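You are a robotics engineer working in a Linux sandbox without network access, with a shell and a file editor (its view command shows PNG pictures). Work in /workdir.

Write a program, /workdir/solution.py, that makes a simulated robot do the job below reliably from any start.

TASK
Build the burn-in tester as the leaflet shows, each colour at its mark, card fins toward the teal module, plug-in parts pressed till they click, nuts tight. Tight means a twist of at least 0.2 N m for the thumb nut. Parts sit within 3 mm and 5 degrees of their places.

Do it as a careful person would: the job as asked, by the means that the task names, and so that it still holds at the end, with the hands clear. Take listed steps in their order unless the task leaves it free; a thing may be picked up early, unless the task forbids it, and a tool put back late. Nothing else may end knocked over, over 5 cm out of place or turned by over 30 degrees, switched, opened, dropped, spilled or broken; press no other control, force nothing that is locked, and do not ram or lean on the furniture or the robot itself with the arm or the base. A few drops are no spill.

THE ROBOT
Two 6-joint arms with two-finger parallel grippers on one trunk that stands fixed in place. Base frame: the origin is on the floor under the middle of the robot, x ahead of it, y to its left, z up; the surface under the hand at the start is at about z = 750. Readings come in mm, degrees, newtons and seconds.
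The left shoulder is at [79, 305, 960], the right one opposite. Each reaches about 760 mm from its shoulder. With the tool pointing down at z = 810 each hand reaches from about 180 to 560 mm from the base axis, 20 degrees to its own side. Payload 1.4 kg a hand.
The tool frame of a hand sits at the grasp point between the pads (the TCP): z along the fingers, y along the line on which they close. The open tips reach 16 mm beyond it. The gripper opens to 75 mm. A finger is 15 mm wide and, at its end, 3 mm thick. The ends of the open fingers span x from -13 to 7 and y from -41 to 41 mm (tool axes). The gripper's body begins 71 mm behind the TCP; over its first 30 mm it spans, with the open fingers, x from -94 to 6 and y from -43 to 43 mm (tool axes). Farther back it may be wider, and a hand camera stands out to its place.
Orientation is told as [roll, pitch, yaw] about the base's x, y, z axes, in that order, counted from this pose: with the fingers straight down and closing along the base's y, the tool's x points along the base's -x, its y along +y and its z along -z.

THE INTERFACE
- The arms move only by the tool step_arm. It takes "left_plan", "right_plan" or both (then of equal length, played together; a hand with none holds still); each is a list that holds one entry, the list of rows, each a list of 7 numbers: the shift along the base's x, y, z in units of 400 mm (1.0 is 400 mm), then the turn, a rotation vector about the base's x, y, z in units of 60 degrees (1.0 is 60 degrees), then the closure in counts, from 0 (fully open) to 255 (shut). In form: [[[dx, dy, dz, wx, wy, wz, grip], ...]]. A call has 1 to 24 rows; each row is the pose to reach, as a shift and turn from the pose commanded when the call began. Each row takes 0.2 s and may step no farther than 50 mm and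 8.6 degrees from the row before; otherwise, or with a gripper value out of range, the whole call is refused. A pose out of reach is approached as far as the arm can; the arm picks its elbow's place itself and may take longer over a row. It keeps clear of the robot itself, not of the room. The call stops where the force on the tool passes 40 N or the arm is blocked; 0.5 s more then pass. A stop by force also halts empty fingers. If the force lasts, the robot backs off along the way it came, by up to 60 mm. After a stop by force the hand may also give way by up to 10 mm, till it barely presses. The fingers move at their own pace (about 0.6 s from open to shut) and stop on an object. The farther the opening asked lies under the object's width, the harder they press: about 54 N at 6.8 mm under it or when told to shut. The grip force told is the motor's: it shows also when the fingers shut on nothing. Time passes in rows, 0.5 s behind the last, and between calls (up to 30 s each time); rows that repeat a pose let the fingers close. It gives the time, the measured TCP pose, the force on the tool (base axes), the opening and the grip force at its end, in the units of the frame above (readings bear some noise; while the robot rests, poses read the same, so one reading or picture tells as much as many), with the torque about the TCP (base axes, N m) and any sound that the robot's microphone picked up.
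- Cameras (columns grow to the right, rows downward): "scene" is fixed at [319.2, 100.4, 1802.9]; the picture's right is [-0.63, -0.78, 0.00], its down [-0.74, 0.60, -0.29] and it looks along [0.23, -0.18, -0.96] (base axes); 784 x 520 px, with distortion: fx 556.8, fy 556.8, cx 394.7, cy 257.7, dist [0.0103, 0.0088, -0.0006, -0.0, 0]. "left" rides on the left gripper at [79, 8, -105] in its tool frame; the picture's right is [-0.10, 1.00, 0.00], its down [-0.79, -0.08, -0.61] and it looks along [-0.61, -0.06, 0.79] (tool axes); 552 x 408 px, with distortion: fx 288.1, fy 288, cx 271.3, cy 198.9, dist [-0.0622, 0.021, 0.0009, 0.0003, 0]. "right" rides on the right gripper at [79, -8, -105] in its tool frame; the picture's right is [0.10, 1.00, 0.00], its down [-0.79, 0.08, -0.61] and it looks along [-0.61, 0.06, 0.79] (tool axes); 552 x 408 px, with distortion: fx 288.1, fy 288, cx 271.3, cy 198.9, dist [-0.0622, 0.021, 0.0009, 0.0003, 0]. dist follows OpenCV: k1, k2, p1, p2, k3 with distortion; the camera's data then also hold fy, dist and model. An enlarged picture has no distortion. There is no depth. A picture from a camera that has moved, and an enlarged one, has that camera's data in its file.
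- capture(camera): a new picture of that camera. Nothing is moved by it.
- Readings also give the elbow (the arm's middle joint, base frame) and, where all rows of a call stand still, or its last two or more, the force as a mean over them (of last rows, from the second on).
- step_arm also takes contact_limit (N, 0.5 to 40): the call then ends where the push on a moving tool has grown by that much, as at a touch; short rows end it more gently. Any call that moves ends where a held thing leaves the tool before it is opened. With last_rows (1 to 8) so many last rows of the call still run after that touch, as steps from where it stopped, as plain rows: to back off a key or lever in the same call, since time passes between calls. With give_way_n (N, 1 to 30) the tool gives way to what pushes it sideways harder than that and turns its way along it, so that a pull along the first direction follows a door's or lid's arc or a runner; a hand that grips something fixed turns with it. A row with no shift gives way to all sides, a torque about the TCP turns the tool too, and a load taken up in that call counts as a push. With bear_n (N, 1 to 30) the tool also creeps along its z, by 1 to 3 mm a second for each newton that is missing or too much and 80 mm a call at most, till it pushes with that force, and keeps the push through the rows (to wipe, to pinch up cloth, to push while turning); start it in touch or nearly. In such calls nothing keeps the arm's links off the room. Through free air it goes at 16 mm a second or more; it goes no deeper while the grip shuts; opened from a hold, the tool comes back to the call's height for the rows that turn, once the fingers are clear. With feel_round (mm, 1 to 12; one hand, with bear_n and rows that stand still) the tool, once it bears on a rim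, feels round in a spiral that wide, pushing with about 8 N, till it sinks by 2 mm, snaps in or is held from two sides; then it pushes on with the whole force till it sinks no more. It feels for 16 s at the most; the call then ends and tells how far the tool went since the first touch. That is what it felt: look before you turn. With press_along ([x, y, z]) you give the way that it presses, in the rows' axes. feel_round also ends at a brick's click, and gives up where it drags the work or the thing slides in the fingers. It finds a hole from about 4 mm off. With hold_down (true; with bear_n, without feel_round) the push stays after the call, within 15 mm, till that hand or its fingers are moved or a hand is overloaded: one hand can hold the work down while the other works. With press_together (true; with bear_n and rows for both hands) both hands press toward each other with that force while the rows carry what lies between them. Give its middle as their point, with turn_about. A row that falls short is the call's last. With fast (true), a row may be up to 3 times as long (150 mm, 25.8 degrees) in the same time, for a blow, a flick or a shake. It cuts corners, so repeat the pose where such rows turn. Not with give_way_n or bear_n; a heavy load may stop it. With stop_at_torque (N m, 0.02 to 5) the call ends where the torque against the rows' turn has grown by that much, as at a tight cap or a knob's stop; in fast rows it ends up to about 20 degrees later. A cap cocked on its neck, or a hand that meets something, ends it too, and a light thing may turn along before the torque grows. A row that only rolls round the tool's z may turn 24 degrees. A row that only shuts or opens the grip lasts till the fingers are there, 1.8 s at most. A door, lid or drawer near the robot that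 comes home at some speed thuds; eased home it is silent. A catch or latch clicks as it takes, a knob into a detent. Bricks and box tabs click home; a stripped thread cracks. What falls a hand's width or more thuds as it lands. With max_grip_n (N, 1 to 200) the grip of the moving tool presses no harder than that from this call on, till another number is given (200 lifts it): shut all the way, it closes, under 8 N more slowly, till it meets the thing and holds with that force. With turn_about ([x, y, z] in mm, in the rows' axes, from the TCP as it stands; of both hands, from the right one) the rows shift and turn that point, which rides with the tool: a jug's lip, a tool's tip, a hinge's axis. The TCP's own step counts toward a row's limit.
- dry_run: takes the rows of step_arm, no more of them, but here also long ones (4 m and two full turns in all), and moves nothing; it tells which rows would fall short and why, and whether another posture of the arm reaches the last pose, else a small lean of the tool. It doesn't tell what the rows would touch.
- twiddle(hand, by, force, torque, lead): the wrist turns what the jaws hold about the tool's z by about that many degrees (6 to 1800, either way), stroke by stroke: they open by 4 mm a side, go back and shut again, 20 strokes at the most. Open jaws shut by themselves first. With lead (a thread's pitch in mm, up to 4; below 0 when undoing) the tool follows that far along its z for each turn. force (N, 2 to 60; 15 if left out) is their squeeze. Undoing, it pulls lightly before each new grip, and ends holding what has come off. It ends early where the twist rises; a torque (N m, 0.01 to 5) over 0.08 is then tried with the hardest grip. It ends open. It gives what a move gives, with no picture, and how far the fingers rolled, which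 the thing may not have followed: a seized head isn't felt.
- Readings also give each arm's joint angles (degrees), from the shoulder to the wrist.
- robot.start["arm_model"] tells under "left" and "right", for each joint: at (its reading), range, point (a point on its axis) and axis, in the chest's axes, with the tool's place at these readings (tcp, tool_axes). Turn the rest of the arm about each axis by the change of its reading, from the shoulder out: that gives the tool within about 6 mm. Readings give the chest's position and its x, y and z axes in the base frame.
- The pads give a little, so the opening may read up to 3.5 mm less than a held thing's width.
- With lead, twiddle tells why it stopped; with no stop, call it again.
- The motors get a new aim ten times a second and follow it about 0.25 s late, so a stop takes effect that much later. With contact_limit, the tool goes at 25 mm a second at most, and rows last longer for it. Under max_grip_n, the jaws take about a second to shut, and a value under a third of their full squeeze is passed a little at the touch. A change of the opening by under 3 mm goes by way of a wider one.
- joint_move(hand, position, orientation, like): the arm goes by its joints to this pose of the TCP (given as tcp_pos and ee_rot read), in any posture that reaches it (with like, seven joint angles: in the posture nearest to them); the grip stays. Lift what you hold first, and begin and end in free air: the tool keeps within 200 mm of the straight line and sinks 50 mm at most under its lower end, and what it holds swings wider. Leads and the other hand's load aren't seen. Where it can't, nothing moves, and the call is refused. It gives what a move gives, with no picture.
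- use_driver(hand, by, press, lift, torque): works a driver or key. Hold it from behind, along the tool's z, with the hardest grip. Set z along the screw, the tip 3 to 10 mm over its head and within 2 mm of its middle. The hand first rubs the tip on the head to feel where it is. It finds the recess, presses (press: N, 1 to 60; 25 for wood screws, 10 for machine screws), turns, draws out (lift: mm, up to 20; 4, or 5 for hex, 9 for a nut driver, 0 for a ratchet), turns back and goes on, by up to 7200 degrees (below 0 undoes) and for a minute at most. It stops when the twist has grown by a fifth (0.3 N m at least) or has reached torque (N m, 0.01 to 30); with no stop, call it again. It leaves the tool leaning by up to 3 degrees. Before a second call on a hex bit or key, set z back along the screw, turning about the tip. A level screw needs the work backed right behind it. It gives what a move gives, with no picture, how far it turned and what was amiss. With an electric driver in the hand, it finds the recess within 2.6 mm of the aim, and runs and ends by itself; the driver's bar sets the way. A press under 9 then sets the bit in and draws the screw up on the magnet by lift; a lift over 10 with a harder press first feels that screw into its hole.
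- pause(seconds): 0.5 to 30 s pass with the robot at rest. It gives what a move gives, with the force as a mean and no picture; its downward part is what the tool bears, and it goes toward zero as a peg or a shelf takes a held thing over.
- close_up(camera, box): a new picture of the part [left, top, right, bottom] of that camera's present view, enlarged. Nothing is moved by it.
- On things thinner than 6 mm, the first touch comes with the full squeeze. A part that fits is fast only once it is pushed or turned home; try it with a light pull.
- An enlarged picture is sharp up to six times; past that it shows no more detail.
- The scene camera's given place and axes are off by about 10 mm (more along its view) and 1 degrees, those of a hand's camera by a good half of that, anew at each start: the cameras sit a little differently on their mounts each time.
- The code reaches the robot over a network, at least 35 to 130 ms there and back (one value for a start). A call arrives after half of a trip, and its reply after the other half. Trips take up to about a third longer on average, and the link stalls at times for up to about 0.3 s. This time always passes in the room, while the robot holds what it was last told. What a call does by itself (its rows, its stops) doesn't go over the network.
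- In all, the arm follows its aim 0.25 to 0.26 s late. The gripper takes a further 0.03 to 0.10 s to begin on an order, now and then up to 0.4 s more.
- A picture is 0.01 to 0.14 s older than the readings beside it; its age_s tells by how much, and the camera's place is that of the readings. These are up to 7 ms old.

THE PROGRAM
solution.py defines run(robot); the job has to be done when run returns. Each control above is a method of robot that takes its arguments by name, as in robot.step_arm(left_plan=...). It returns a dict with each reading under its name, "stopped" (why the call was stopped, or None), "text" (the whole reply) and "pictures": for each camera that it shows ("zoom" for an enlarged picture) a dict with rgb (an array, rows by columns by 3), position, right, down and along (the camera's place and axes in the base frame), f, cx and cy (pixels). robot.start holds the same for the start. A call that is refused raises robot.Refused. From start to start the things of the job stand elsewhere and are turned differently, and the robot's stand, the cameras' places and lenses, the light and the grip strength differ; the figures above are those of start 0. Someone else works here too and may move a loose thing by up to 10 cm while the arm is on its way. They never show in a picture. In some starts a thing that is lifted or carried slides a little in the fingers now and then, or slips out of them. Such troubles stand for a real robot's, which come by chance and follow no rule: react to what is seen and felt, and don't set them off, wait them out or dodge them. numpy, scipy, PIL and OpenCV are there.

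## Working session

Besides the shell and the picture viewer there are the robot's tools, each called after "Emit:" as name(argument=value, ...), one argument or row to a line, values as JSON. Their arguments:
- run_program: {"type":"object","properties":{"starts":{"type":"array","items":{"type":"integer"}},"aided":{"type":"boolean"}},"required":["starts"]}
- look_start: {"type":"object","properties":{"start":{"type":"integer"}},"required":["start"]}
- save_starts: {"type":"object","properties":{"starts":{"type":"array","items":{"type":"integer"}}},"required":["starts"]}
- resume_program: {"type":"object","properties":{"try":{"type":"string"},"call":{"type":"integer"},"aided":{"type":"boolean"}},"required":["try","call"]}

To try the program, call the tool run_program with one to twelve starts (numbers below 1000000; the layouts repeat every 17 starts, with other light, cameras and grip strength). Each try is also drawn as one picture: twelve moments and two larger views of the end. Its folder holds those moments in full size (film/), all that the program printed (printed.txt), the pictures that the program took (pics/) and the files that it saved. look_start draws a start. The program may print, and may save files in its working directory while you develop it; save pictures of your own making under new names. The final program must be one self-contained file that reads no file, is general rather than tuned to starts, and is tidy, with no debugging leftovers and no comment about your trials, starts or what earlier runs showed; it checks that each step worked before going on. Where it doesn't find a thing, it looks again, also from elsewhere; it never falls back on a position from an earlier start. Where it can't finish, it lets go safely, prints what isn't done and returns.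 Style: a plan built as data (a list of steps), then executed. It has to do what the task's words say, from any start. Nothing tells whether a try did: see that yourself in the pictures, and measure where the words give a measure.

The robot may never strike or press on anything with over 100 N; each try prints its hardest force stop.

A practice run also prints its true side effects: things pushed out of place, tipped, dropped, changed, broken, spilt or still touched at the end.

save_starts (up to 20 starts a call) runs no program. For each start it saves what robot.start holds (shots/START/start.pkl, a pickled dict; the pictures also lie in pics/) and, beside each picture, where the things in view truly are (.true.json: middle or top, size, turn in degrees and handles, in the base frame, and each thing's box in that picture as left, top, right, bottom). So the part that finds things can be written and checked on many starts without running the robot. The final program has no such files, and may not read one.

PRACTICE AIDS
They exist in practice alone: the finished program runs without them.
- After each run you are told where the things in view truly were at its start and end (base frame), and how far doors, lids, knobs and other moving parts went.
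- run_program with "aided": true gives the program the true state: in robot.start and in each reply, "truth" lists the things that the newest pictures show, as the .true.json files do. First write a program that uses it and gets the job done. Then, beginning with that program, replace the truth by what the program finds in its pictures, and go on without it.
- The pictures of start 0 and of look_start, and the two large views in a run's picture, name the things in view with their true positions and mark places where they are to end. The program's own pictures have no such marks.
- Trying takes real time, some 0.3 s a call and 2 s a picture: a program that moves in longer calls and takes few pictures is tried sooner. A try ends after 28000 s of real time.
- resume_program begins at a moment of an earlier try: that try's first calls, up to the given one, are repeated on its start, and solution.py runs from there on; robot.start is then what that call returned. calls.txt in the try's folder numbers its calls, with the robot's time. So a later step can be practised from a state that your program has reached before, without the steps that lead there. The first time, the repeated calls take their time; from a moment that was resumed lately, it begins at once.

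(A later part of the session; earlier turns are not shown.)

```bash
cd /workdir; cat src/k_skills.py
```

```text
# ---------------------------------------------------------------- taking and moving things

RESTING = (4, 4, 1.2, 0.4, 0.4, 3)


def inspect(cell, arm, thing):
    """Measures a resting thing with the hand camera; its holder and its neighbours there follow."""
    lean = 2.0 if thing.kind in ('card', 'fuse') else 0.0
    for margin, doubt in ((16, 1), (45, 3)):
        view = arm.look(thing.corners(margin))
        covariance = scatter(np.multiply(RESTING, (doubt, doubt, 1, 1, 1, doubt))) + scatter((0, 0, 0, lean, lean / 2, 0), thing.pose)
        fit = search_shape([view], thing.shape, thing.pose, covariance, cell.bodies(thing))
        log('inspect', thing.name, arm.side, fit.share, fit.count, between(thing.pose, fit.pose))
        keep('inspect ' + thing.name, view, arm, bodies=[(thing.shape, fit.pose)], guess=thing.pose, others=cell.bodies(thing))
        if fit.share > 0.45:
            place = upright(fit.pose, thing.grips[0].height)
            if thing.holder:
                cell.put(thing.holder, shifted(thing.holder.pose, place[:3, 3] - thing.pose[:3, 3]))
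            cell.put(thing, place)
            return
    raise Trouble(f'the {thing.name} is not where it was')


def approach(cell, thing, grasp):
    """Brings the hand before the thing and measures it from there."""
    arm = grasp.arm
    cell.park(arm)
    arm.opening = grasp.opening
    arm.travel(thing.pose @ grasp.pose @ pose(-Z * STANDOFF))
    before = thing.pose
    inspect(cell, arm, thing)
    if norm(between(before, thing.pose) * (1, 1, 0, 0, 0, 1)) > 12:
        raise Trouble(f'the {thing.name} has moved')


def take_hold(cell, thing, grasp):
    arm = grasp.arm
    approach(cell, thing, grasp)
    goal = thing.pose @ grasp.pose
    for back in (30, 20):
        arm.move(goal @ pose(-Z * (back + 10)), goal @ pose(-Z * back), stride=12)
    arm.move(goal, stride=7, free=not grasp.cant)
    log(' at', between(goal, arm.pose), arm.force)
    if norm(between(goal, arm.pose)[:3] * (1, 1, not grasp.cant)) > 1.5:
        arm.settle(goal, 8 * goal[:3, 2], 1.5, 2)
    arm.grip(0, max_grip_n=200)
    if 1 < arm.gap - grasp.width < 5:  # the fingertips have met the holder
        log(' too low', between(goal, arm.pose), arm.gap)
        arm.grip(grasp.opening)
        arm.settle(shifted(goal, Z * 2), -Z * 5, 1.5, 2)
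        arm.grip(0)
    log(' gripped', between(goal, arm.pose), arm.gap)
    if not arm.grips(grasp.width):
        raise Trouble(f'the fingers missed the {thing.name}')


def withdraw(arm, opening):
    """Opens the fingers and draws the hand back along them."""
    arm.grip(min(OPEN, opening))
    arm.move(arm.pose @ pose(-Z * 20), arm.eased(arm.pose @ pose(-Z * STANDOFF), 10), stride=14)


def pick(cell, part, grasp):
    """Takes the part and lifts it clear."""
    arm = grasp.arm
    take_hold(cell, part, grasp)
    slide = (apply(inv(arm.pose) @ part.pose @ grasp.pose, PAD) - PAD) * (1, 0, 1)
    arm.held, arm.grasp = part, grasp
    arm.in_hand = arm.gripped = shifted(inv(grasp.pose), slide)
    part.pose, part.holder = None, None
    lifted = shifted(arm.pose, Z * 28)
    arm.move(lifted, stride=7, free=False)
    if grasp.cant:  # such a grip is less sure, so the part is brought nearer before it goes higher
        arm.move(shifted(lifted, 70 * arm.inward(lifted)), stride=20)
    log(' lifted', arm.gap)
    check_held(arm)


def check_held(arm):
    if not arm.grips(arm.grasp.width):
        raise Trouble(f'the {arm.held.name} slipped out of the fingers')


def measure_held(cell, arm, view):
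    """Finds how the part lies in the hand: as it was gripped or, if that fits far worse, as it has slid or turned."""
    part, pads, guess = arm.held, arm.pose @ pose(PAD), arm.pose @ arm.gripped
    best = Fit(guess)
    for slide, sag, turn, tries in ((0.7, 1.2, 0.4, 4), (2, 4, 0.4, 6), (2, 4, 6, 8)):
        covariance = scatter((slide, 0.3, slide, 0.6, turn, 0.6), guess, pads) + scatter((0, 0, sag, 0, 0, 0))
        fit = search_shape([view], part.shape, guess, covariance, cell.bodies(), 0.8, tries)
        log(' in hand' if slide < 1 else '  loose', fit.share, fit.count, between(arm.gripped, inv(arm.pose) @ fit.pose))
        if slide < 1 or (fit.share > 0.7 and fit.count > 1.3 * best.count):
            best = fit
        if best.share > (0.7 if slide < 1 else 0.5):
            break
    if best.share > 0.45:
        arm.in_hand = inv(arm.pose) @ best.pose
        if norm(between(guess, best.pose)) > 5:
            arm.gripped = arm.in_hand


def let_go(arm, spare):
    """Releases the part where it is."""
    part, part.pose = arm.held, arm.pose @ arm.in_hand
    arm.held = None
    withdraw(arm, arm.grasp.width + spare)


def set_down(cell, arm, place):
    """Puts the part in the hand on the table."""
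    part, grasp = arm.held, arm.grasp
    goal = place @ grasp.level
    arm.travel(shifted(goal, Z * 25))
    check_held(arm)
    arm.move(shifted(goal, Z * 8), shifted(goal, Z * 1), stride=5, free=False, force=-2 * Z)
    log(' set down', between(goal, arm.pose), arm.force, arm.gap)
    arm.relax()
    let_go(arm, grasp.opening - grasp.width)
    middle = apply(part.pose, Z * part.grips[0].height)
    part.pose = flat(*middle[:2], yaw_of(part.pose) * (part.kind != 'nut'))


def drag(cell, nut, grasp):
    """Slips one finger under the rim of a nut that is too far off to be gripped, pinches it and draws it nearer."""
    arm = grasp.arm
    approach(cell, nut, grasp)
    goal, inward = nut.pose @ grasp.pose, arm.inward(nut.pose)
    back = goal[:3, 2] * (-1, -1, 0) / norm(goal[:2, 2])
    arm.move(shifted(goal, 26 * back + 14 * Z), stride=10)
    arm.settle(shifted(goal, 12 * back + 6 * Z), -8 * back - 4 * Z, 2)
    log(' over', between(goal, arm.pose))
    arm.move(shifted(goal, 10 * back), stride=3, free=False, force=-1.5 * Z)
    log(' touch', between(goal, arm.pose), arm.force)
    for beyond in (3, 5.5, 8, 10.5):
        play({arm: arm.commands([shifted(goal, -beyond * back)], 2, bearing=-1.5 * Z)})
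        log(' under', between(goal, arm.pose), arm.force)
        if between(goal, arm.pose)[:3] @ back < -0.5:
            break
    arm.grip(0, max_grip_n=20)
    log(' pinched', between(goal, arm.pose), arm.force, arm.gap)
    if arm.gap < grasp.width - 3.5:
        raise Trouble('the fingers missed the nut')
    end = shifted(goal, DRAG * inward)
    arm.move(shifted(goal, 8 * Z), shifted(end, 8 * Z), shifted(end, 3 * Z), stride=5, free=False)
    log(' drawn', between(end, arm.pose), arm.force, arm.gap)
    arm.grip(grasp.opening + 4)
    arm.move(shifted(end, 12 * back + 2 * Z), stride=3, free=False)
    withdraw(arm, grasp.opening + 4)
    cell.put(nut, shifted(nut.pose, DRAG * inward))


def make_room(cell):
    """Slides the fuse strip aside, by no more than it takes, where it narrows the chassis' way too much."""
    strip = cell.of_kind('fuse strip')[0]
    start, least = strip.pose, find_lane(cell)[0]
    outward = Y * np.sign(start[1, 3] - cell.chassis.pose[1, 3])
    options = []
    for shift in range(10, 36, 5) if least < 6 else ():
        cell.put(strip, shifted(start, shift * outward))
        options.append((min(find_lane(cell)[0], 10) - shift / 100, shift))
    cell.put(strip, start)
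    room, shift = max(options, default=(least, 0))
    log('lane', least, room, shift)
    stations = [Station(start), Station(shifted(start, shift * outward))]
    grasp = room > least + 2 and best_grasp(grasps_of(strip, cell.arms.values()), stations, cell.obstacles(strip, *cell.contents(strip)))[1]
    if grasp:
        take_hold(cell, strip, grasp)
        before = grasp.arm.pose
        grasp.arm.move(shifted(before, shift * outward), stride=5, free=False)
        grasp.arm.relax()
        cell.put(strip, grasp.arm.pose @ inv(before) @ strip.pose)
        withdraw(grasp.arm, grasp.opening)


def haul(cell):
    """Takes the chassis by both posts and draws it along the lane."""
    chassis, holds = cell.chassis, {}
    for arm, (x, y) in zip((cell.arms['left'], cell.arms['right']), POSTS):
        tool = arm.eased(chassis.pose @ pose((x, y, 68), aim(-10 * np.sign(y), 30)))
        holds[arm], arm.opening = inv(chassis.pose) @ tool, 40
        if norm(holds[arm][:2, 3] - (x, y)) > 1:
            raise Trouble('the chassis is out of reach')
        arm.travel(tool @ pose(-Z * 45))
    if not all([cell.sight_chassis(arm, arm.look()) for arm in holds]):
        raise Trouble('the chassis is not where it was')

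    def lead(way, **options):
        return move_together({arm: [place @ hold for place in way] for arm, hold in holds.items()}, **options)

    def hands_off():
        return np.mean([between(chassis.pose @ hold, arm.pose)[:3] for arm, hold in holds.items()], axis=0) * (1, 1, 0)

    way = find_lane(cell)[1]
    lead([chassis.pose], stride=15)
    for arm in holds:
        arm.opening = 0
    lead([chassis.pose], free=False)
    log('gaps', [arm.gap for arm in holds], hands_off())
    if not all(arm.grips(11) for arm in holds):
        raise Trouble('the fingers missed the posts')
    cell.loosen_chassis(6, 2)
    cell.put(chassis, way[-1])
    if lead(way, free=False):
        log('lag', hands_off(), [arm.force for arm in holds])
        lead(steps(way[-1], shifted(way[-1], -hands_off()), 3), free=False)
    play({arm: steps(arm.command, arm.strained(arm.reading, np.zeros(3)), 3) for arm in holds})
    cell.put(chassis, shifted(chassis.pose, hands_off()))
    for arm in holds:
        arm.opening = 40
    play({arm: [arm.command] for arm in holds})
    move_together({arm: [arm.pose @ pose(-Z * 45)] for arm in holds})
    if not all([cell.sight_chassis(arm, arm.look()) for arm in holds]):
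        raise Trouble('the chassis did not follow')
    log('chassis', between(flat(0, 0), chassis.pose))


def draw_near(cell):
    """Brings the chassis to where both hands can work on it upright."""
    if cell.chassis.pose[0, 3] > WORK_X + 10:
        make_room(cell)
        haul(cell)
        survey(cell)
    if cell.chassis.pose[0, 3] > WORK_X + 10:
        raise Trouble('the chassis is still too far off')


def fetch(cell, kind, paint, seat):
    """Gets a part for the seat into a hand that can fit it, by way of a nearer place if need be."""
    parts = [part for part in cell.of_kind(kind) if part.holder is not cell.chassis and paint in (None, part.paint)]
    arms = turning_arms(cell, seat) if kind == 'nut' else list(cell.arms.values())
    for _ in range(4):
        goal = Station(cell.chassis.pose @ seat, parts[0].entry + 25, 7, PRESSES[-1] * (kind not in ('bar', 'nut')))
        cost, grasp, part = min(((*best_grasp(grasps_of(part, arms), [Station(part.pose), goal], cell.obstacles(part)), part)
                                 for part in parts), key=itemgetter(0))
        if grasp:
            log('== ', part.name, grasp.arm.side, grasp.width, grasp.tilt, cost)
            pick(cell, part, grasp)
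            return grasp.arm
        if kind in ('card', 'fuse'):
            break
        parts.sort(key=lambda part: min(norm(part.pose[:2, 3] - arm.chain.base) for arm in cell.arms.values()))
        _, grasp, place = plan_staging(cell, parts[0], arms, goal)
        if grasp:
            log('== stage', parts[0].name, grasp.arm.side, grasp.tilt, grasp.cant, between(flat(0, 0), place))
            pick(cell, parts[0], grasp)
            set_down(cell, grasp.arm, place)
            continue
        grasp = kind == 'nut' and plan_dragging(cell, parts[0])
        if not grasp:
            break
        log('== drag', parts[0].name, grasp.arm.side, grasp.cant)
        drag(cell, parts[0], grasp)
    raise Trouble(f'no hand can bring a {kind} to its seat')
```

```bash
cd /workdir; cat src/l_fit.py src/m_run.py; cat dev/h.py dev/devbuild.py dev/devlog.py dev/build.py
```

```text
# ---------------------------------------------------------------- fitting parts

STROKE = 96  # the wrist turns a nut from this far on one side of its middle to as far on the other
LEAD = 0.66  # how far a nut comes down in one stroke
TIGHT = 0.38  # N m, with room for the friction in the reading


def offset_from(cell, arm, seat):
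    """The twist from its seat to the part in the hand, in the chassis' axes."""
    return between(seat, inv(cell.chassis.pose) @ arm.pose @ arm.in_hand)


def over_seat(cell, arm, seat, height):
    """The tool's pose with the part in the hand so high over its seat."""
    return shifted(cell.chassis.pose @ seat @ inv(arm.in_hand), Z * height)


def view_held(cell, arm, seat, zoom):
    """One picture that shows how the part lies in the hand and where its seat is."""
    check_held(arm)
    part, guess = arm.held, arm.pose @ arm.in_hand
    view = arm.look(np.r_[apply(guess, part.shape.corners), apply(cell.chassis.pose @ seat, CUBE * (45, 45, 5))], zoom)
    measure_held(cell, arm, view)
    found = cell.sight_chassis(arm, view)
    keep('held ' + part.name, view, arm, bodies=[(part.shape, arm.pose @ arm.in_hand), cell.chassis.body], guess=guess, others=cell.bodies(cell.chassis))
    return found


def carry_over(cell, arm, seat):
    """Brings the part in the hand over its seat, with a look from afar first."""
    entry = arm.held.entry
    over = over_seat(cell, arm, seat, entry) @ pose(turn=rot(Y * max(0, arm.grasp.tilt - 24)))
    arm.travel(arm.raised(shifted(over, -80 * over[:3, 2] * (1, 1, 0))))
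    if not view_held(cell, arm, seat, 1.2):
        raise Trouble('the chassis is not where it was')
    arm.move(arm.raised(over_seat(cell, arm, seat, entry)), over_seat(cell, arm, seat, entry + 25), stride=25)


def likeliest(arm, missed):
    """Where a seat most likely is, given the offsets at which the part caught on its rim."""
    grid = np.mgrid[-4.8:4.9:0.4, -4.8:4.9:0.4, 0:1].reshape(3, -1).T
    depth = (arm.pose @ arm.camera)[:3, 2] * (1, 1, 0)
    chance = np.exp(-((grid ** 2).sum(1) - 0.55 * (grid @ depth / norm(depth)) ** 2) / 2.4)
    for miss in missed:
        chance *= 1 - 0.92 * np.exp(-(((grid - miss) ** 2).sum(1) / 1.1) ** 2)
    return grid[chance.argmax()]


def seek(cell, arm, seat, enter):
    """Tries the likeliest places round the seat in turn, till enter tells that the part has gone in."""
    carry_over(cell, arm, seat)
    entry, missed = arm.held.entry, []
    while len(missed) < 12:
        arm.move(over_seat(cell, arm, seat, entry + 16), over_seat(cell, arm, seat, entry + 11), stride=10)
        view_held(cell, arm, seat, 2.2)
        wanted = likeliest(arm, missed)
        arm.settle(shifted(over_seat(cell, arm, seat, entry + 3), wanted), -Z * 6, 0.7)
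        check_held(arm)
        aside = offset_from(cell, arm, seat)[:3] * (1, 1, 0)
        log(' settled', wanted, offset_from(cell, arm, seat))
        if enter(cell, arm, shifted(seat, aside)):
            log(' hops', len(missed))
            return
        missed.append(aside)
        arm.move(shifted(arm.pose, Z * (entry + 8 - offset_from(cell, arm, seat)[2])), stride=6, free=False)
    raise Trouble(f'the {arm.held.name} does not go in')


def lower(cell, arm, seat):
    """Lowers the part into its guides; false if it catches on their rim."""
    entry = arm.held.entry
    if entry > 10:
        arm.move(over_seat(cell, arm, seat, entry - 5), stride=3, free=False, force=-3 * Z)
        log(' in', offset_from(cell, arm, seat), arm.force)
        if offset_from(cell, arm, seat)[2] > entry - 4.5:
            return False
    arm.move(over_seat(cell, arm, seat, 0), stride=3, free=False)
    log(' down', offset_from(cell, arm, seat), arm.force, arm.clicks)
    return True


def plug_in(cell, arm, seat):
    """Lowers the part and presses it harder and harder; true once it clicks."""
    clicks = arm.clicks
    if not lower(cell, arm, seat):
        return False
    start = arm.pose
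    for force in PRESSES:
        if arm.clicks > clicks or not arm.push(-Z * force, start):
            break
        log(' press', offset_from(cell, arm, seat), arm.force, arm.clicks - clicks)
    arm.relax()
    cell.loosen_chassis(1.0, 0.3)
    return arm.clicks > clicks


def lay_on(cell, arm, seat):
    """Lowers the bar over the studs; true once it lies on the posts."""
    if not lower(cell, arm, seat):
        return False
    arm.push(-Z * 4)
    arm.relax()
    log(' laid', offset_from(cell, arm, seat))
    return offset_from(cell, arm, seat)[2] < 4


def stroke(cell, arm, seat, height, count=10):
    """The tool's poses through one stroke that turns a nut on its stud clockwise."""
    stud = cell.chassis.pose @ seat
    outward = stud[:2, 3] - arm.chain.base
    middle = np.degrees(np.arctan2(outward[1], outward[0]))
    nut = shifted(stud, Z * height)[:3, 3]
    hold = arm.in_hand[:3, 3] if arm.held else inv(Grasp(arm, KINDS['nut'].grips[0], 0, 0).pose)[:3, 3]
    return [pose(nut, aim(middle + yaw, 0)) @ pose(-hold) for yaw in np.linspace(STROKE, -STROKE, count + 1)]


def turning_arms(cell, seat):
    """The arms that can turn a nut on this stud, or else the one that comes nearest to it."""
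    rooms = {arm: min(map(arm.room, stroke(cell, arm, seat, 15)[1:-1])) for arm in cell.arms.values()}
    return [arm for arm, room in rooms.items() if room >= min(25, max(rooms.values()))]


def start_thread(cell, arm, seat):
    """Turns the nut on the stud's end under a light push; true if it then withstands a pull."""
    entry = arm.held.entry
    path = stroke(cell, arm, seat, entry - 1, 24)
    arm.move(path[0], stride=3, free=False, force=-2 * Z)
    log(' on', offset_from(cell, arm, seat))
    arm.roll(path[1:], 0, 7, -3 * Z)
    arm.relax()
    low = offset_from(cell, arm, seat)[2]
    arm.push(4 * Z)
    rise = offset_from(cell, arm, seat)[2] - low
    log(' turned', low, rise, arm.gap)
    arm.relax()
    check_held(arm)
    if rise < 4 and low < entry - 1:
        return True
    arm.move(shifted(arm.pose, Z * 12), stride=6, free=False)
    arm.roll(stroke(cell, arm, seat, entry + 12)[::-1], 0, 12)
    return False


def check_fitted(cell, arm, part):
    """Looks at the chassis and a part on it; gives how far the part is from its seat, or None if it is not seen."""
    view = arm.look(part.corners(30), 2.2)
    cell.sight_chassis(arm, view)
    fit = search_shape([view], part.shape, part.pose, scatter((0.5, 0.5, 2, 2, 2, 1)), cell.bodies(part))
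    log(' SEATED', part.name, fit.share, between(part.pose, fit.pose))
    keep('seated ' + part.name, view, arm, bodies=[(part.shape, fit.pose), cell.chassis.body], guess=part.pose, others=cell.bodies(cell.chassis, part))
    return between(part.pose, fit.pose) if fit.share > 0.35 else None


def fit_part(cell, kind, index):
    """Puts a part of the kind, and of the colour of the mark there, into its seat."""
    seat = pose(SEATS[kind][index])
    if kind == 'card' and cell.marks['module'][0] == 'teal':
        seat = turned(seat, 180)
    arm = next((arm for arm in cell.arms.values() if arm.held), None)
    arm = arm or fetch(cell, kind, cell.marks[kind][index] if kind in cell.marks else None, seat)
    part, goal = arm.held, seat
    if kind == 'nut':
        goal = turned(seat, yaw_of(inv(cell.chassis.pose) @ stroke(cell, arm, seat, 0)[0] @ arm.in_hand))
    seek(cell, arm, goal, {'bar': lay_on, 'nut': start_thread}.get(kind, plug_in))
    let_go(arm, 11 if kind in ('bar', 'nut') else 7)
    part.holder, part.slot = cell.chassis, seat
    cell.put(cell.chassis, cell.chassis.pose)
    if kind != 'nut':
        check_fitted(cell, arm, part)
    report(cell, part)


def twist_home(arm):
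    """Turns the gripped nut on in small steps with the hardest grip; true once it withstands the full twist."""
    arm.grip(0, max_grip_n=200)
    for _ in range(12):
        log('  twist', yaw_of(arm.pose @ pose(turn=DOWN)), arm.torque, arm.force, arm.gap)
        if arm.torque[2] >= TIGHT or arm.room(arm.pose) < 16:
            break
        arm.twist(max(-0.4, arm.torque[2] - TIGHT - 0.06))
    tight = arm.torque[2] >= TIGHT
    arm.twist(arm.torque[2])
    log('  eased', yaw_of(arm.pose @ pose(turn=DOWN)), arm.torque, arm.force, arm.gap, say(arm))
    return tight


def tighten(cell, index):
    """Runs a nut that has caught its thread down, stroke by stroke, and tightens it."""
    seat = pose(SEATS['nut'][index])
    nut = min(cell.contents(cell.chassis), key=lambda part: norm(part.slot - seat))
    arm = min(turning_arms(cell, seat), key=lambda arm: norm(between(arm.pose, nut.pose)[:3]))
    cell.park(arm)
    arm.opening = 35
    arm.travel(arm.eased(stroke(cell, arm, seat, 35)[0]))
    if not cell.sight_chassis(arm, arm.look()):
        raise Trouble('the chassis is not where it was')
    arm.move(stroke(cell, arm, seat, 20)[0], stride=12)
    arm.settle(stroke(cell, arm, seat, 1)[0], -Z * 8, 1.2)
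    for count in range(16):
        path = stroke(cell, arm, seat, 0.5)
        nut.strokes += 1
        free = arm.roll(path[1:], 0, 20 if nut.strokes < 9 else 6, max_grip_n=18, stop_at_torque=0.17)
        log(' stroke', count, between(path[-1], arm.pose), arm.gap, arm.stopped)
        if not arm.grips(24.5):
            raise Trouble('the fingers missed the nut')
        if not free and twist_home(arm):
            break
        done = np.argmin([norm(between(tool, arm.pose)) for tool in path])
        arm.roll(path[max(done - 1, 0)::-1], 35, 20)
    else:
        raise Trouble('the nut does not get tight')
    withdraw(arm, 40)
    cell.loosen_chassis(2, 1)
    check_fitted(cell, arm, nut)


# ---------------------------------------------------------------- the plan

ATTEMPTS = 5
Step = namedtuple('Step', 'title action arguments needs_survey', defaults=((), True))


def make_plan():
    plan = [Step('find the chassis and read its marks', find_chassis, (), False),
            Step('find the edges of the bench', measure_bench, (), False),
            Step('find the parts', survey, (), False),
            Step('draw the chassis within reach', draw_near)]
    for kind, seats in SEATS.items():
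        for index in reversed(range(len(seats))):
            name = f'{kind} {index + 1} of {len(seats)}'
            plan.append(Step('fit ' + name, fit_part, (kind, index)))
            if kind == 'nut':
                plan.append(Step('tighten ' + name, tighten, (index,)))
    return plan + [Step('take the hands away', Cell.park, (), False)]


def clear_hands(cell):
    """Takes both hands off the work; a part that is still gripped stays in its hand."""
    for arm in cell.arms.values():
        arm.relax()
        if arm.held and not arm.grips(arm.grasp.width):
            arm.held = None
        if arm.held:
            arm.move(shifted(arm.pose, Z * 30), stride=7, free=False)
        elif norm(between(arm.pose, PARKED[arm.side])[:3]) > 50:
            withdraw(arm, arm.opening or arm.gap + 10)


def carry_out(cell, step):
    """Does a step, and after trouble looks round and tries it again; true if it got done."""
    for attempt in range(ATTEMPTS):
        try:
            if attempt:
                clear_hands(cell)
                if step.needs_survey:
                    survey(cell)
            step.action(cell, *step.arguments)
            return True
        except (Trouble, cell.robot.Refused) as trouble:
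            print(f'{step.title}: {trouble}')
            log('TROUBLE', step.title, trouble)
    return False


def give_up(cell):
    """Lays down what a hand still holds and takes the hands away."""
    try:
        clear_hands(cell)
        for arm in cell.arms.values():
            if arm.held:
                places = (place for places in free_spots(cell, arm.held, arm.chain.base + (320, 0)) for place in places)
                place = next((place for place in places if arm.room(place @ arm.grasp.level) > 20), None)
                if place is not None:
                    set_down(cell, arm, place)
        cell.park()
    except (Trouble, cell.robot.Refused) as trouble:
        print(f'while taking the hands away: {trouble}')


def run(robot):
    cell, plan = Cell(robot), make_plan()
    for number, step in enumerate(plan):
        if not carry_out(cell, step):
            give_up(cell)
            print('Not done: ' + '; '.join(step.title for step in plan[number:]))
            return
    print('The tester is built.')
from lib import *
import lib,os,re
class Proxy:
    """counts calls, writes every call to trace.txt"""
    def __init__(s,robot,n=0): s.r=robot;s.n=n;s.start=robot.start;s.Refused=robot.Refused;s.f=open('trace.txt','w');s.last=robot.start;s.truth=robot.start.get('truth')
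    def __getattr__(s,name):
        if name.startswith('__'): raise AttributeError(name)
        def call(**kw):
            s.n+=1
            o={k:(v if not k.endswith('_plan') else '%d rows to %s'%(len(v[0]),np.round(np.array(v[0][-1])*(400,400,400,60,60,60,1),1).tolist())) for k,v in kw.items()}
            try: r=getattr(s.r,name)(**kw)
            except Exception as e: s.f.write('%d %s %s REFUSED %s\n'%(s.n,name,o,e));s.f.flush();raise
            t=' | '.join(l for l in r.get('text','').split('\n') if not re.match(r'(left_|right_|chest|time|truth|left joints|right joints|stops so far)',l) and 'centre' not in l)
            h='left' if 'left_plan' in kw or kw.get('hand')=='left' else 'right'
            if h+'_tcp_pos' in r and name not in('capture','close_up'): t='t%.1f %s %s F%s T%s g%s/%s '%(r['time'],r[h+'_tcp_pos'],r[h+'_ee_rot'],r[h+'_contact_force'],r[h+'_torque'],r[h+'_finger_gap'],r[h+'_finger_force'])+t;s.last=r
            else: t=''
            if r.get('truth'): s.truth=r['truth']
            s.f.write('%d %s %s -> %s\n'%(s.n,name,o,t[:700]));s.f.flush();return r
        return call
    def __reduce__(s): return (int,(s.n,))
def checkpoint(c,name):
    pickle.dump(c,open('ck_%s.pkl'%name,'wb'));log('CHECKPOINT',name,c.robot.n)
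def restore(robot,run,name):
    c=pickle.load(open('/workdir/runs/%s/ck_%s.pkl'%(run,name),'rb'));c.robot=Proxy(robot,c.robot)
    for a in c.arms.values(): a.robot=c.robot
    for p,q in zip(c.things,make_kit()):
        for k in('grips','entry','turns','tilts','cue'): setattr(p,k,getattr(q,k))
    return c
def go(c,first=0,last=99,skip=()):
    plan=make_plan()[:last];bad=0
    for n,step in list(enumerate(plan))[first:]:
        if n in skip: continue
        log('#### STEP',n,step.title);checkpoint(c,str(n))
        if not carry_out(c,step):
            checkpoint(c,'fail%d'%n);give_up(c);print('NOT DONE',n,step.title);bad+=1
            if bad>1 or n<4: return
    print('done')
"""self-contained build with logging; optional argument: file with another run()"""
import glob,sys,re
src=''.join(open(f).read() for f in sorted(glob.glob('/workdir/src/*.py')))
lib=open('/workdir/dev/lib.py').read();h=open('/workdir/dev/h.py').read()
out=src+'\nimport os,re,pickle,sys,types\n'+open('/workdir/dev/devlog.py').read()+lib[lib.index('KEPT=[]'):lib.index('def dump')]+"def quiet(): _LOG[0]=open('log.txt','w')\n"
out+=h[h.index('class Proxy'):h.index('def checkpoint')]+'''
def checkpoint(c,name):
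    m=sys.modules.setdefault('lib',types.ModuleType('lib'))
    for k,v in list(globals().items()):
        if isinstance(v,type) and v.__module__==__name__: v.__module__='lib';setattr(m,k,v)
    try: pickle.dump(c,open('ck_%s.pkl'%name,'wb'))
    except Exception as e: log('no checkpoint',e)
    log('CHECKPOINT',name,c.robot.n)
'''+h[h.index('def go('):]+'ATTEMPTS=4\ndef run(robot): quiet();go(Cell(Proxy(robot)))\n'
open('/workdir/solution.py','w').write(out)
import time as _time
_T0=_time.time()
def _fmt(a):
    if isinstance(a,np.ndarray): return '['+' '.join('%.1f'%v for v in a.ravel())+']'
    if isinstance(a,(float,np.floating)): return '%.2f'%a
    return str(a)
_LOG=[None]
def log(*a):
    s='%4.0f '%(_time.time()-_T0)+' '.join(map(_fmt,a))
    if _LOG[0] is None: print(s)
    else: _LOG[0].write(s+'\n');_LOG[0].flush()
def say(a):
    import re
    return ' | '.join(l for l in a.text.split('\n') if not re.match(r'(left_|right_|chest|time|truth|left joints|right joints|stops so far)',l) and 'centre' not in l)[:400]
def report(c,p):
    T=[t for t in getattr(c.robot,'truth',None) or [] if norm(np.array(t['centre'])-apply(p.pose,p.shape.middle))<22]
    log(' RESULT',[{k:v for k,v in t.items() if k not in('box','size')} for t in T if p.kind in t['name']],apply(p.pose,p.shape.middle))
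"""concatenates src into one file without the development calls"""
import ast,glob,sys
src=''.join(open(f).read() for f in sorted(glob.glob('/workdir/src/*.py')))
drop=set()
for n in ast.walk(ast.parse(src)):
    if isinstance(n,ast.Expr) and isinstance(n.value,ast.Call) and getattr(n.value.func,'id','') in('log','keep','report'):
        drop|=set(range(n.lineno,n.end_lineno+1))
out=''.join(l for i,l in enumerate(src.splitlines(True),1) if i not in drop)
while '\n\n\n\n' in out: out=out.replace('\n\n\n\n','\n\n\n')
ast.parse(out);open(sys.argv[1] if len(sys.argv)>1 else '/workdir/solution.py','w').write(out);print(len(out.splitlines()),'lines')
```

```bash
cd /workdir; ls runs/031_start39 | head -60; tail -40 runs/031_start39/log.txt; sed -n 555,580p runs/031_start39/trace.txt | cut -c1-520
```

```text
calls.txt
ck_0.pkl
ck_1.pkl
ck_10.pkl
ck_11.pkl
ck_12.pkl
ck_13.pkl
ck_14.pkl
ck_15.pkl
ck_16.pkl
ck_17.pkl
ck_18.pkl
ck_19.pkl
ck_2.pkl
ck_20.pkl
ck_21.pkl
ck_22.pkl
ck_3.pkl
ck_4.pkl
ck_5.pkl
ck_6.pkl
ck_7.pkl
ck_8.pkl
ck_9.pkl
ck_fail21.pkl
ck_fail22.pkl
film
film.png
kept
log.txt
pics
printed.txt
solution.py
trace.txt
1351  in hand 0.99 165 [0.4 0.0 1.0 0.2 -1.5 0.3]
1351 right chassis 0.74 343 [0.1 -0.4 -0.3 0.2 -0.2 -0.1] 2.10
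1353   miss right [1.0 -0.7 1.6 -0.0 -0.1 -0.2] [-0.0 1.5 2.0 -0.2 -0.3 0.0]
1356   miss right [0.0 0.1 -0.8 -0.0 -0.0 0.2] [0.6 1.1 3.0 -0.2 -0.3 -0.1]
1356  settled [0.0 0.0 0.0] [-0.0 -0.1 23.2 0.0 0.0 -0.2]
1359  in [-0.3 0.1 7.2 -0.3 0.1 0.1] [2.2 2.3 -0.8]
1362  down [0.8 -0.2 0.7 -0.0 -0.3 -0.0] [2.0 1.3 0.1] 9
1368  laid [-0.0 0.2 0.6 -0.2 -0.2 -0.0]
1368  hops 0
1371   miss right [0.1 0.5 -3.5 -0.1 0.1 0.0] [0.6 1.2 2.5 -0.2 -0.4 0.0]
1373 right chassis 0.74 371 [-0.5 -0.3 0.5 0.1 -0.1 -0.1] 1.06
1373  SEATED bar 0.98 [0.3 0.4 -0.7 0.6 1.2 0.1]
1373  RESULT [] [409.8 -58.2 834.1]
1373 #### STEP 21 fit nut 2 of 2
1373 CHECKPOINT 21 549
1378 == stage nut right 48 0 [320.0 -340.0 0.0 0.0 0.0 30.0]
1385   miss right [-1.5 -0.3 -2.0 -0.0 0.6 -0.1] [0.7 1.5 0.5 -0.3 -0.3 0.0]
1388 inspect nut right 0.69 99 [-0.5 -7.1 1.5 0.2 -0.4 -0.7]
1389   miss right [0.3 0.3 -0.4 0.3 0.1 0.2] [-0.2 1.3 -0.7 -0.3 0.0 0.0]
1390   miss right [-0.3 -1.1 1.0 -0.1 0.1 -0.0] [-0.1 1.5 -1.0 -0.1 0.1 0.1]
1391   miss right [-0.5 0.3 -1.3 -0.0 -0.1 -0.0] [-0.3 0.9 -0.4 -0.2 0.2 0.1]
1391  at [0.5 -0.3 1.4 0.0 0.1 0.0] [-16.7 -4.1 1.7]
1392  gripped [0.2 -1.2 0.9 -0.1 0.0 -0.1] 24.10
1394  lifted 24.10
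1401   miss right [-0.2 2.3 0.8 0.2 -0.1 -0.2] [-0.5 1.1 -1.2 -0.2 0.1 0.1]
1404  set down [-1.4 1.4 1.7 0.3 0.1 -0.1] [-2.5 1.0 6.4] 23.80
1408   miss right [-0.6 0.6 0.0 -0.1 0.1 -0.0] [-0.7 2.5 -0.7 -0.1 0.1 0.0]
1408 ==  nut right 24.50 0 6.00
1409 TROUBLE fit nut 2 of 2 the right arm was stopped on its way
1415 TROUBLE fit nut 2 of 2 the right arm was stopped on its way
1419 TROUBLE fit nut 2 of 2 the right arm was stopped on its way
1424 TROUBLE fit nut 2 of 2 the right arm was stopped on its way
1424 CHECKPOINT fail21 577
1429 #### STEP 22 tighten nut 2 of 2
1429 CHECKPOINT 22 582
1431 TROUBLE tighten nut 2 of 2 the right arm was stopped on its way
1436 TROUBLE tighten nut 2 of 2 the right arm was stopped on its way
1441 TROUBLE tighten nut 2 of 2 the right arm was stopped on its way
1446 TROUBLE tighten nut 2 of 2 the right arm was stopped on its way
1446 CHECKPOINT fail22 598
555 step_arm {'right_plan': '1 rows to [0.0, 0.0, 0.0, 0.0, 0.0, 0.0, 255.0]', 'max_grip_n': 200} -> t796.2 [716.0, -130.2, 771.9] [-4.2, -49.6, 22.3] F[-8.2, -2.0, 1.8] T[-0.04, -0.05, -0.05] g24.1/58.2 
556 step_arm {'right_plan': '5 rows to [2.0, -1.2, 36.1, 0.1, -0.7, -0.1, 255.0]'} -> t797.8 [713.9, -132.1, 793.9] [-4.0, -48.7, 22.2] F[-6.3, -0.8, -2.2] T[0.0, -0.06, -0.03] g24.1/58.2 
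557 step_arm {'right_plan': '21 rows to [-398.5, -208.6, -16.5, -2.3, 0.2, 30.8, 255.0]'} -> t802.7 [320.8, -343.4, 789.4] [-7.2, -48.1, 55.3] F[-1.1, 0.2, 2.3] T[-0.02, 0.09, 0.03] g23.8/57.7 
558 step_arm {'right_plan': '8 rows to [-5.6, 3.0, -27.4, 0.1, 1.7, -0.4, 255.0]'} -> t805.1 [319.2, -339.8, 766.7] [-6.6, -48.5, 54.6] F[-2.5, 1.0, 6.4] T[-0.07, -0.03, -0.07] g23.8/58.0 
559 step_arm {'right_plan': '3 rows to [5.7, -1.2, 6.0, 0.1, -1.6, 0.1, 255.0]'} -> t806.2 [319.6, -339.7, 767.2] [-6.9, -48.7, 54.8] F[0.7, -1.9, -0.1] T[-0.06, 0.06, -0.04] g23.8/58.2 
560 step_arm {'right_plan': '1 rows to [0.0, 0.0, 0.0, 0.0, 0.0, 0.0, 124.1]'} -> t807.2 [319.5, -339.5, 767.2] [-6.8, -48.7, 54.8] F[1.1, -0.5, -0.7] T[-0.01, 0.0, -0.01] g38.8/0.0 
561 step_arm {'right_plan': '5 rows to [-26.5, -32.9, 38.9, -0.5, -0.6, -0.0, 124.1]'} -> t808.8 [291.4, -371.8, 803.1] [-6.9, -48.4, 54.8] F[0.4, 0.5, -1.7] T[-0.05, 0.0, -0.03] g38.8/0.0 
562 step_arm {'right_plan': '18 rows to [28.5, 41.8, 13.3, -18.6, 45.2, -43.1, 124.1]'} -> t810.3 [291.6, -366.3, 854.7] [-7.2, -51.1, 56.0] F[-2.4, 0.2, -3.9] T[0.98, -0.75, 0.09] g38.8/0.0 stopped in row 5 (right hand): the force on the tool passed its limit at 59 N (the readings are from after the stop); the commanded pose is now the measured one
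563 step_arm {'left_plan': '3 rows to [1.9, 1.3, 1.4, 0.3, -0.2, 0.0, 191.4]'} -> t811.5 [178.9, 391.3, 964.8] [-0.7, 5.0, 12.8] F[-1.9, -0.4, -2.8] T[0.04, -0.04, -0.05] g18.9/0.0 
564 step_arm {'right_plan': '3 rows to [-0.0, 0.0, 0.0, 0.0, 0.0, 0.0, 124.1]'} -> t812.6 [293.0, -366.9, 854.5] [-8.3, -51.4, 56.9] F[0.4, -1.2, -2.2] T[-0.05, -0.15, 0.08] g38.8/0.1 
565 step_arm {'right_plan': '1 rows to [0.0, 0.0, 0.0, 0.0, 0.0, 0.0, 124.1]'} -> t813.4 [293.0, -366.9, 854.5] [-8.3, -51.4, 56.9] F[-0.1, -1.2, -2.1] T[-0.02, -0.13, 0.03] g38.8/0.0 
566 step_arm {'right_plan': '10 rows to [-111.7, 2.3, 31.2, 6.4, 16.1, -0.4, 124.1]'} -> t815.6 [286.5, -361.6, 884.8] [-24.4, -60.1, 74.7] F[1.0, -0.9, -2.1] T[-0.02, -0.21, 0.01] g38.8/0.2 stopped in row 8 (right hand): the force on the tool passed its limit at 45 N (the readings are from after the stop); the commanded pose is now the measured one
567 step_arm {'right_plan': '18 rows to [-85.1, 2.8, 72.7, -16.8, 62.4, -57.8, 124.1]'} -> t816.7 [284.5, -360.9, 882.3] [-22.1, -59.6, 72.9] F[-0.6, -1.0, -2.0] T[-0.05, -0.07, 0.03] g38.8/0.1 stopped in row 2 (right hand): the force on the tool passed its limit at 45 N (the readings are from after the stop); the commanded pose is now the measured one
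568 step_arm {'left_plan': '3 rows to [-0.5, -0.4, 0.6, -0.1, 0.1, 0.0, 191.4]'} -> t817.9 [179.4, 391.3, 964.8] [-0.7, 4.9, 12.7] F[-3.1, -0.6, -2.1] T[0.01, 0.04, -0.03] g18.9/0.0 
569 step_arm {'right_plan': '3 rows to [-0.0, -0.0, 0.0, 0.0, 0.0, 0.0, 124.1]'} -> t819.0 [283.1, -359.6, 882.4] [-21.0, -59.9, 71.9] F[-0.2, -0.8, -2.1] T[-0.08, -0.13, 0.02] g38.8/0.0 
570 step_arm {'right_plan': '1 rows to [0.0, 0.0, 0.0, 0.0, 0.0, 0.0, 124.1]'} -> t819.8 [283.1, -359.6, 882.4] [-21.0, -59.9, 71.9] F[0.2, -0.5, -1.6] T[-0.05, -0.12, 0.03] g38.8/0.1 
571 step_arm {'right_plan': '5 rows to [-35.0, -37.3, 23.9, 0.1, 1.1, -0.1, 124.1]'} -> t820.9 [279.7, -359.1, 886.1] [-21.3, -60.9, 72.5] F[2.3, 2.7, -5.0] T[0.64, -0.63, 0.26] g38.8/0.0 right hand out of reach, approached as far as the arm can: row 2 (row 2: joint 6 at its end (1 is at the shoulder); short by 12.0 mm and 0.0 degrees)
572 step_arm {'right_plan': '18 rows to [-78.3, 0.3, 71.4, -18.6, 61.9, -57.3, 124.1]'} -> t822.0 [283.2, -360.1, 886.0] [-23.2, -61.0, 74.5] F[0.3, -1.8, -2.4] T[-0.05, -0.12, 0.03] g38.8/0.1 stopped in row 2 (right hand): the force on the tool passed its limit at 44 N (the readings are from after the stop); the commanded pose is now the measured one
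573 step_arm {'left_plan': '3 rows to [0.5, -0.0, 0.0, 0.0, -0.1, -0.1, 191.4]'} -> t823.1 [179.2, 391.5, 964.7] [-0.7, 5.0, 12.9] F[-1.9, -1.7, 0.3] T[0.02, -0.04, 0.07] g18.9/0.2 
574 step_arm {'right_plan': '3 rows to [0.0, 0.0, 0.0, 0.0, 0.0, 0.0, 124.1]'} -> t824.3 [282.2, -358.9, 886.5] [-22.3, -61.2, 73.6] F[-0.2, -1.3, -2.4] T[-0.07, -0.13, 0.02] g38.8/0.0 
575 step_arm {'right_plan': '1 rows to [0.0, 0.0, 0.0, 0.0, 0.0, 0.0, 124.1]'} -> t825.1 [282.2, -358.9, 886.5] [-22.3, -61.2, 73.6] F[0.1, -2.1, -0.8] T[-0.09, -0.14, 0.02] g38.8/0.1 
576 step_arm {'right_plan': '5 rows to [-34.7, -38.1, 23.0, -0.0, 1.0, -0.1, 124.1]'} -> t826.0 [282.2, -358.9, 886.5] [-22.3, -61.2, 73.6] F[0.7, -1.8, -3.3] T[-0.03, -0.12, -0.03] g38.8/0.1 right hand out of reach, approached as far as the arm can: row 1 (row 1: joint 6 at its end (1 is at the shoulder); short by 11.0 mm and 1.0 degrees)
577 step_arm {'right_plan': '18 rows to [-80.8, 0.1, 71.0, -18.6, 62.4, -57.5, 124.1]'} -> t827.1 [284.4, -360.5, 885.7] [-22.7, -60.6, 74.0] F[0.7, -2.1, -2.0] T[-0.1, -0.08, 0.03] g38.8/0.0 stopped in row 3 (right hand): the force on the tool passed its limit at 44 N (the readings are from after the stop); the commanded pose is now the measured one
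578 step_arm {'left_plan': '3 rows to [-0.2, 0.2, -0.1, -0.0, 0.1, 0.2, 191.4]'} -> t828.2 [179.2, 391.6, 964.4] [-0.7, 5.0, 13.0] F[0.3, -0.2, 0.9] T[-0.02, 0.02, -0.03] g18.9/0.1 
579 step_arm {'right_plan': '3 rows to [-0.0, 0.0, 0.0, 0.0, 0.0, 0.0, 124.1]'} -> t829.4 [282.9, -358.6, 885.9] [-21.1, -61.1, 72.5] F[-0.2, -1.5, -1.5] T[-0.11, -0.12, 0.02] g38.8/0.1 
580 step_arm {'right_plan': '1 rows to [0.0, 0.0, 0.0, 0.0, 0.0, 0.0, 124.1]'} -> t830.2 [282.9, -358.6, 885.9] [-21.1, -61.1, 72.5] F[-0.2, -1.9, -2.0] T[-0.08, -0.12, 0.04] g38.8/0.1 
```

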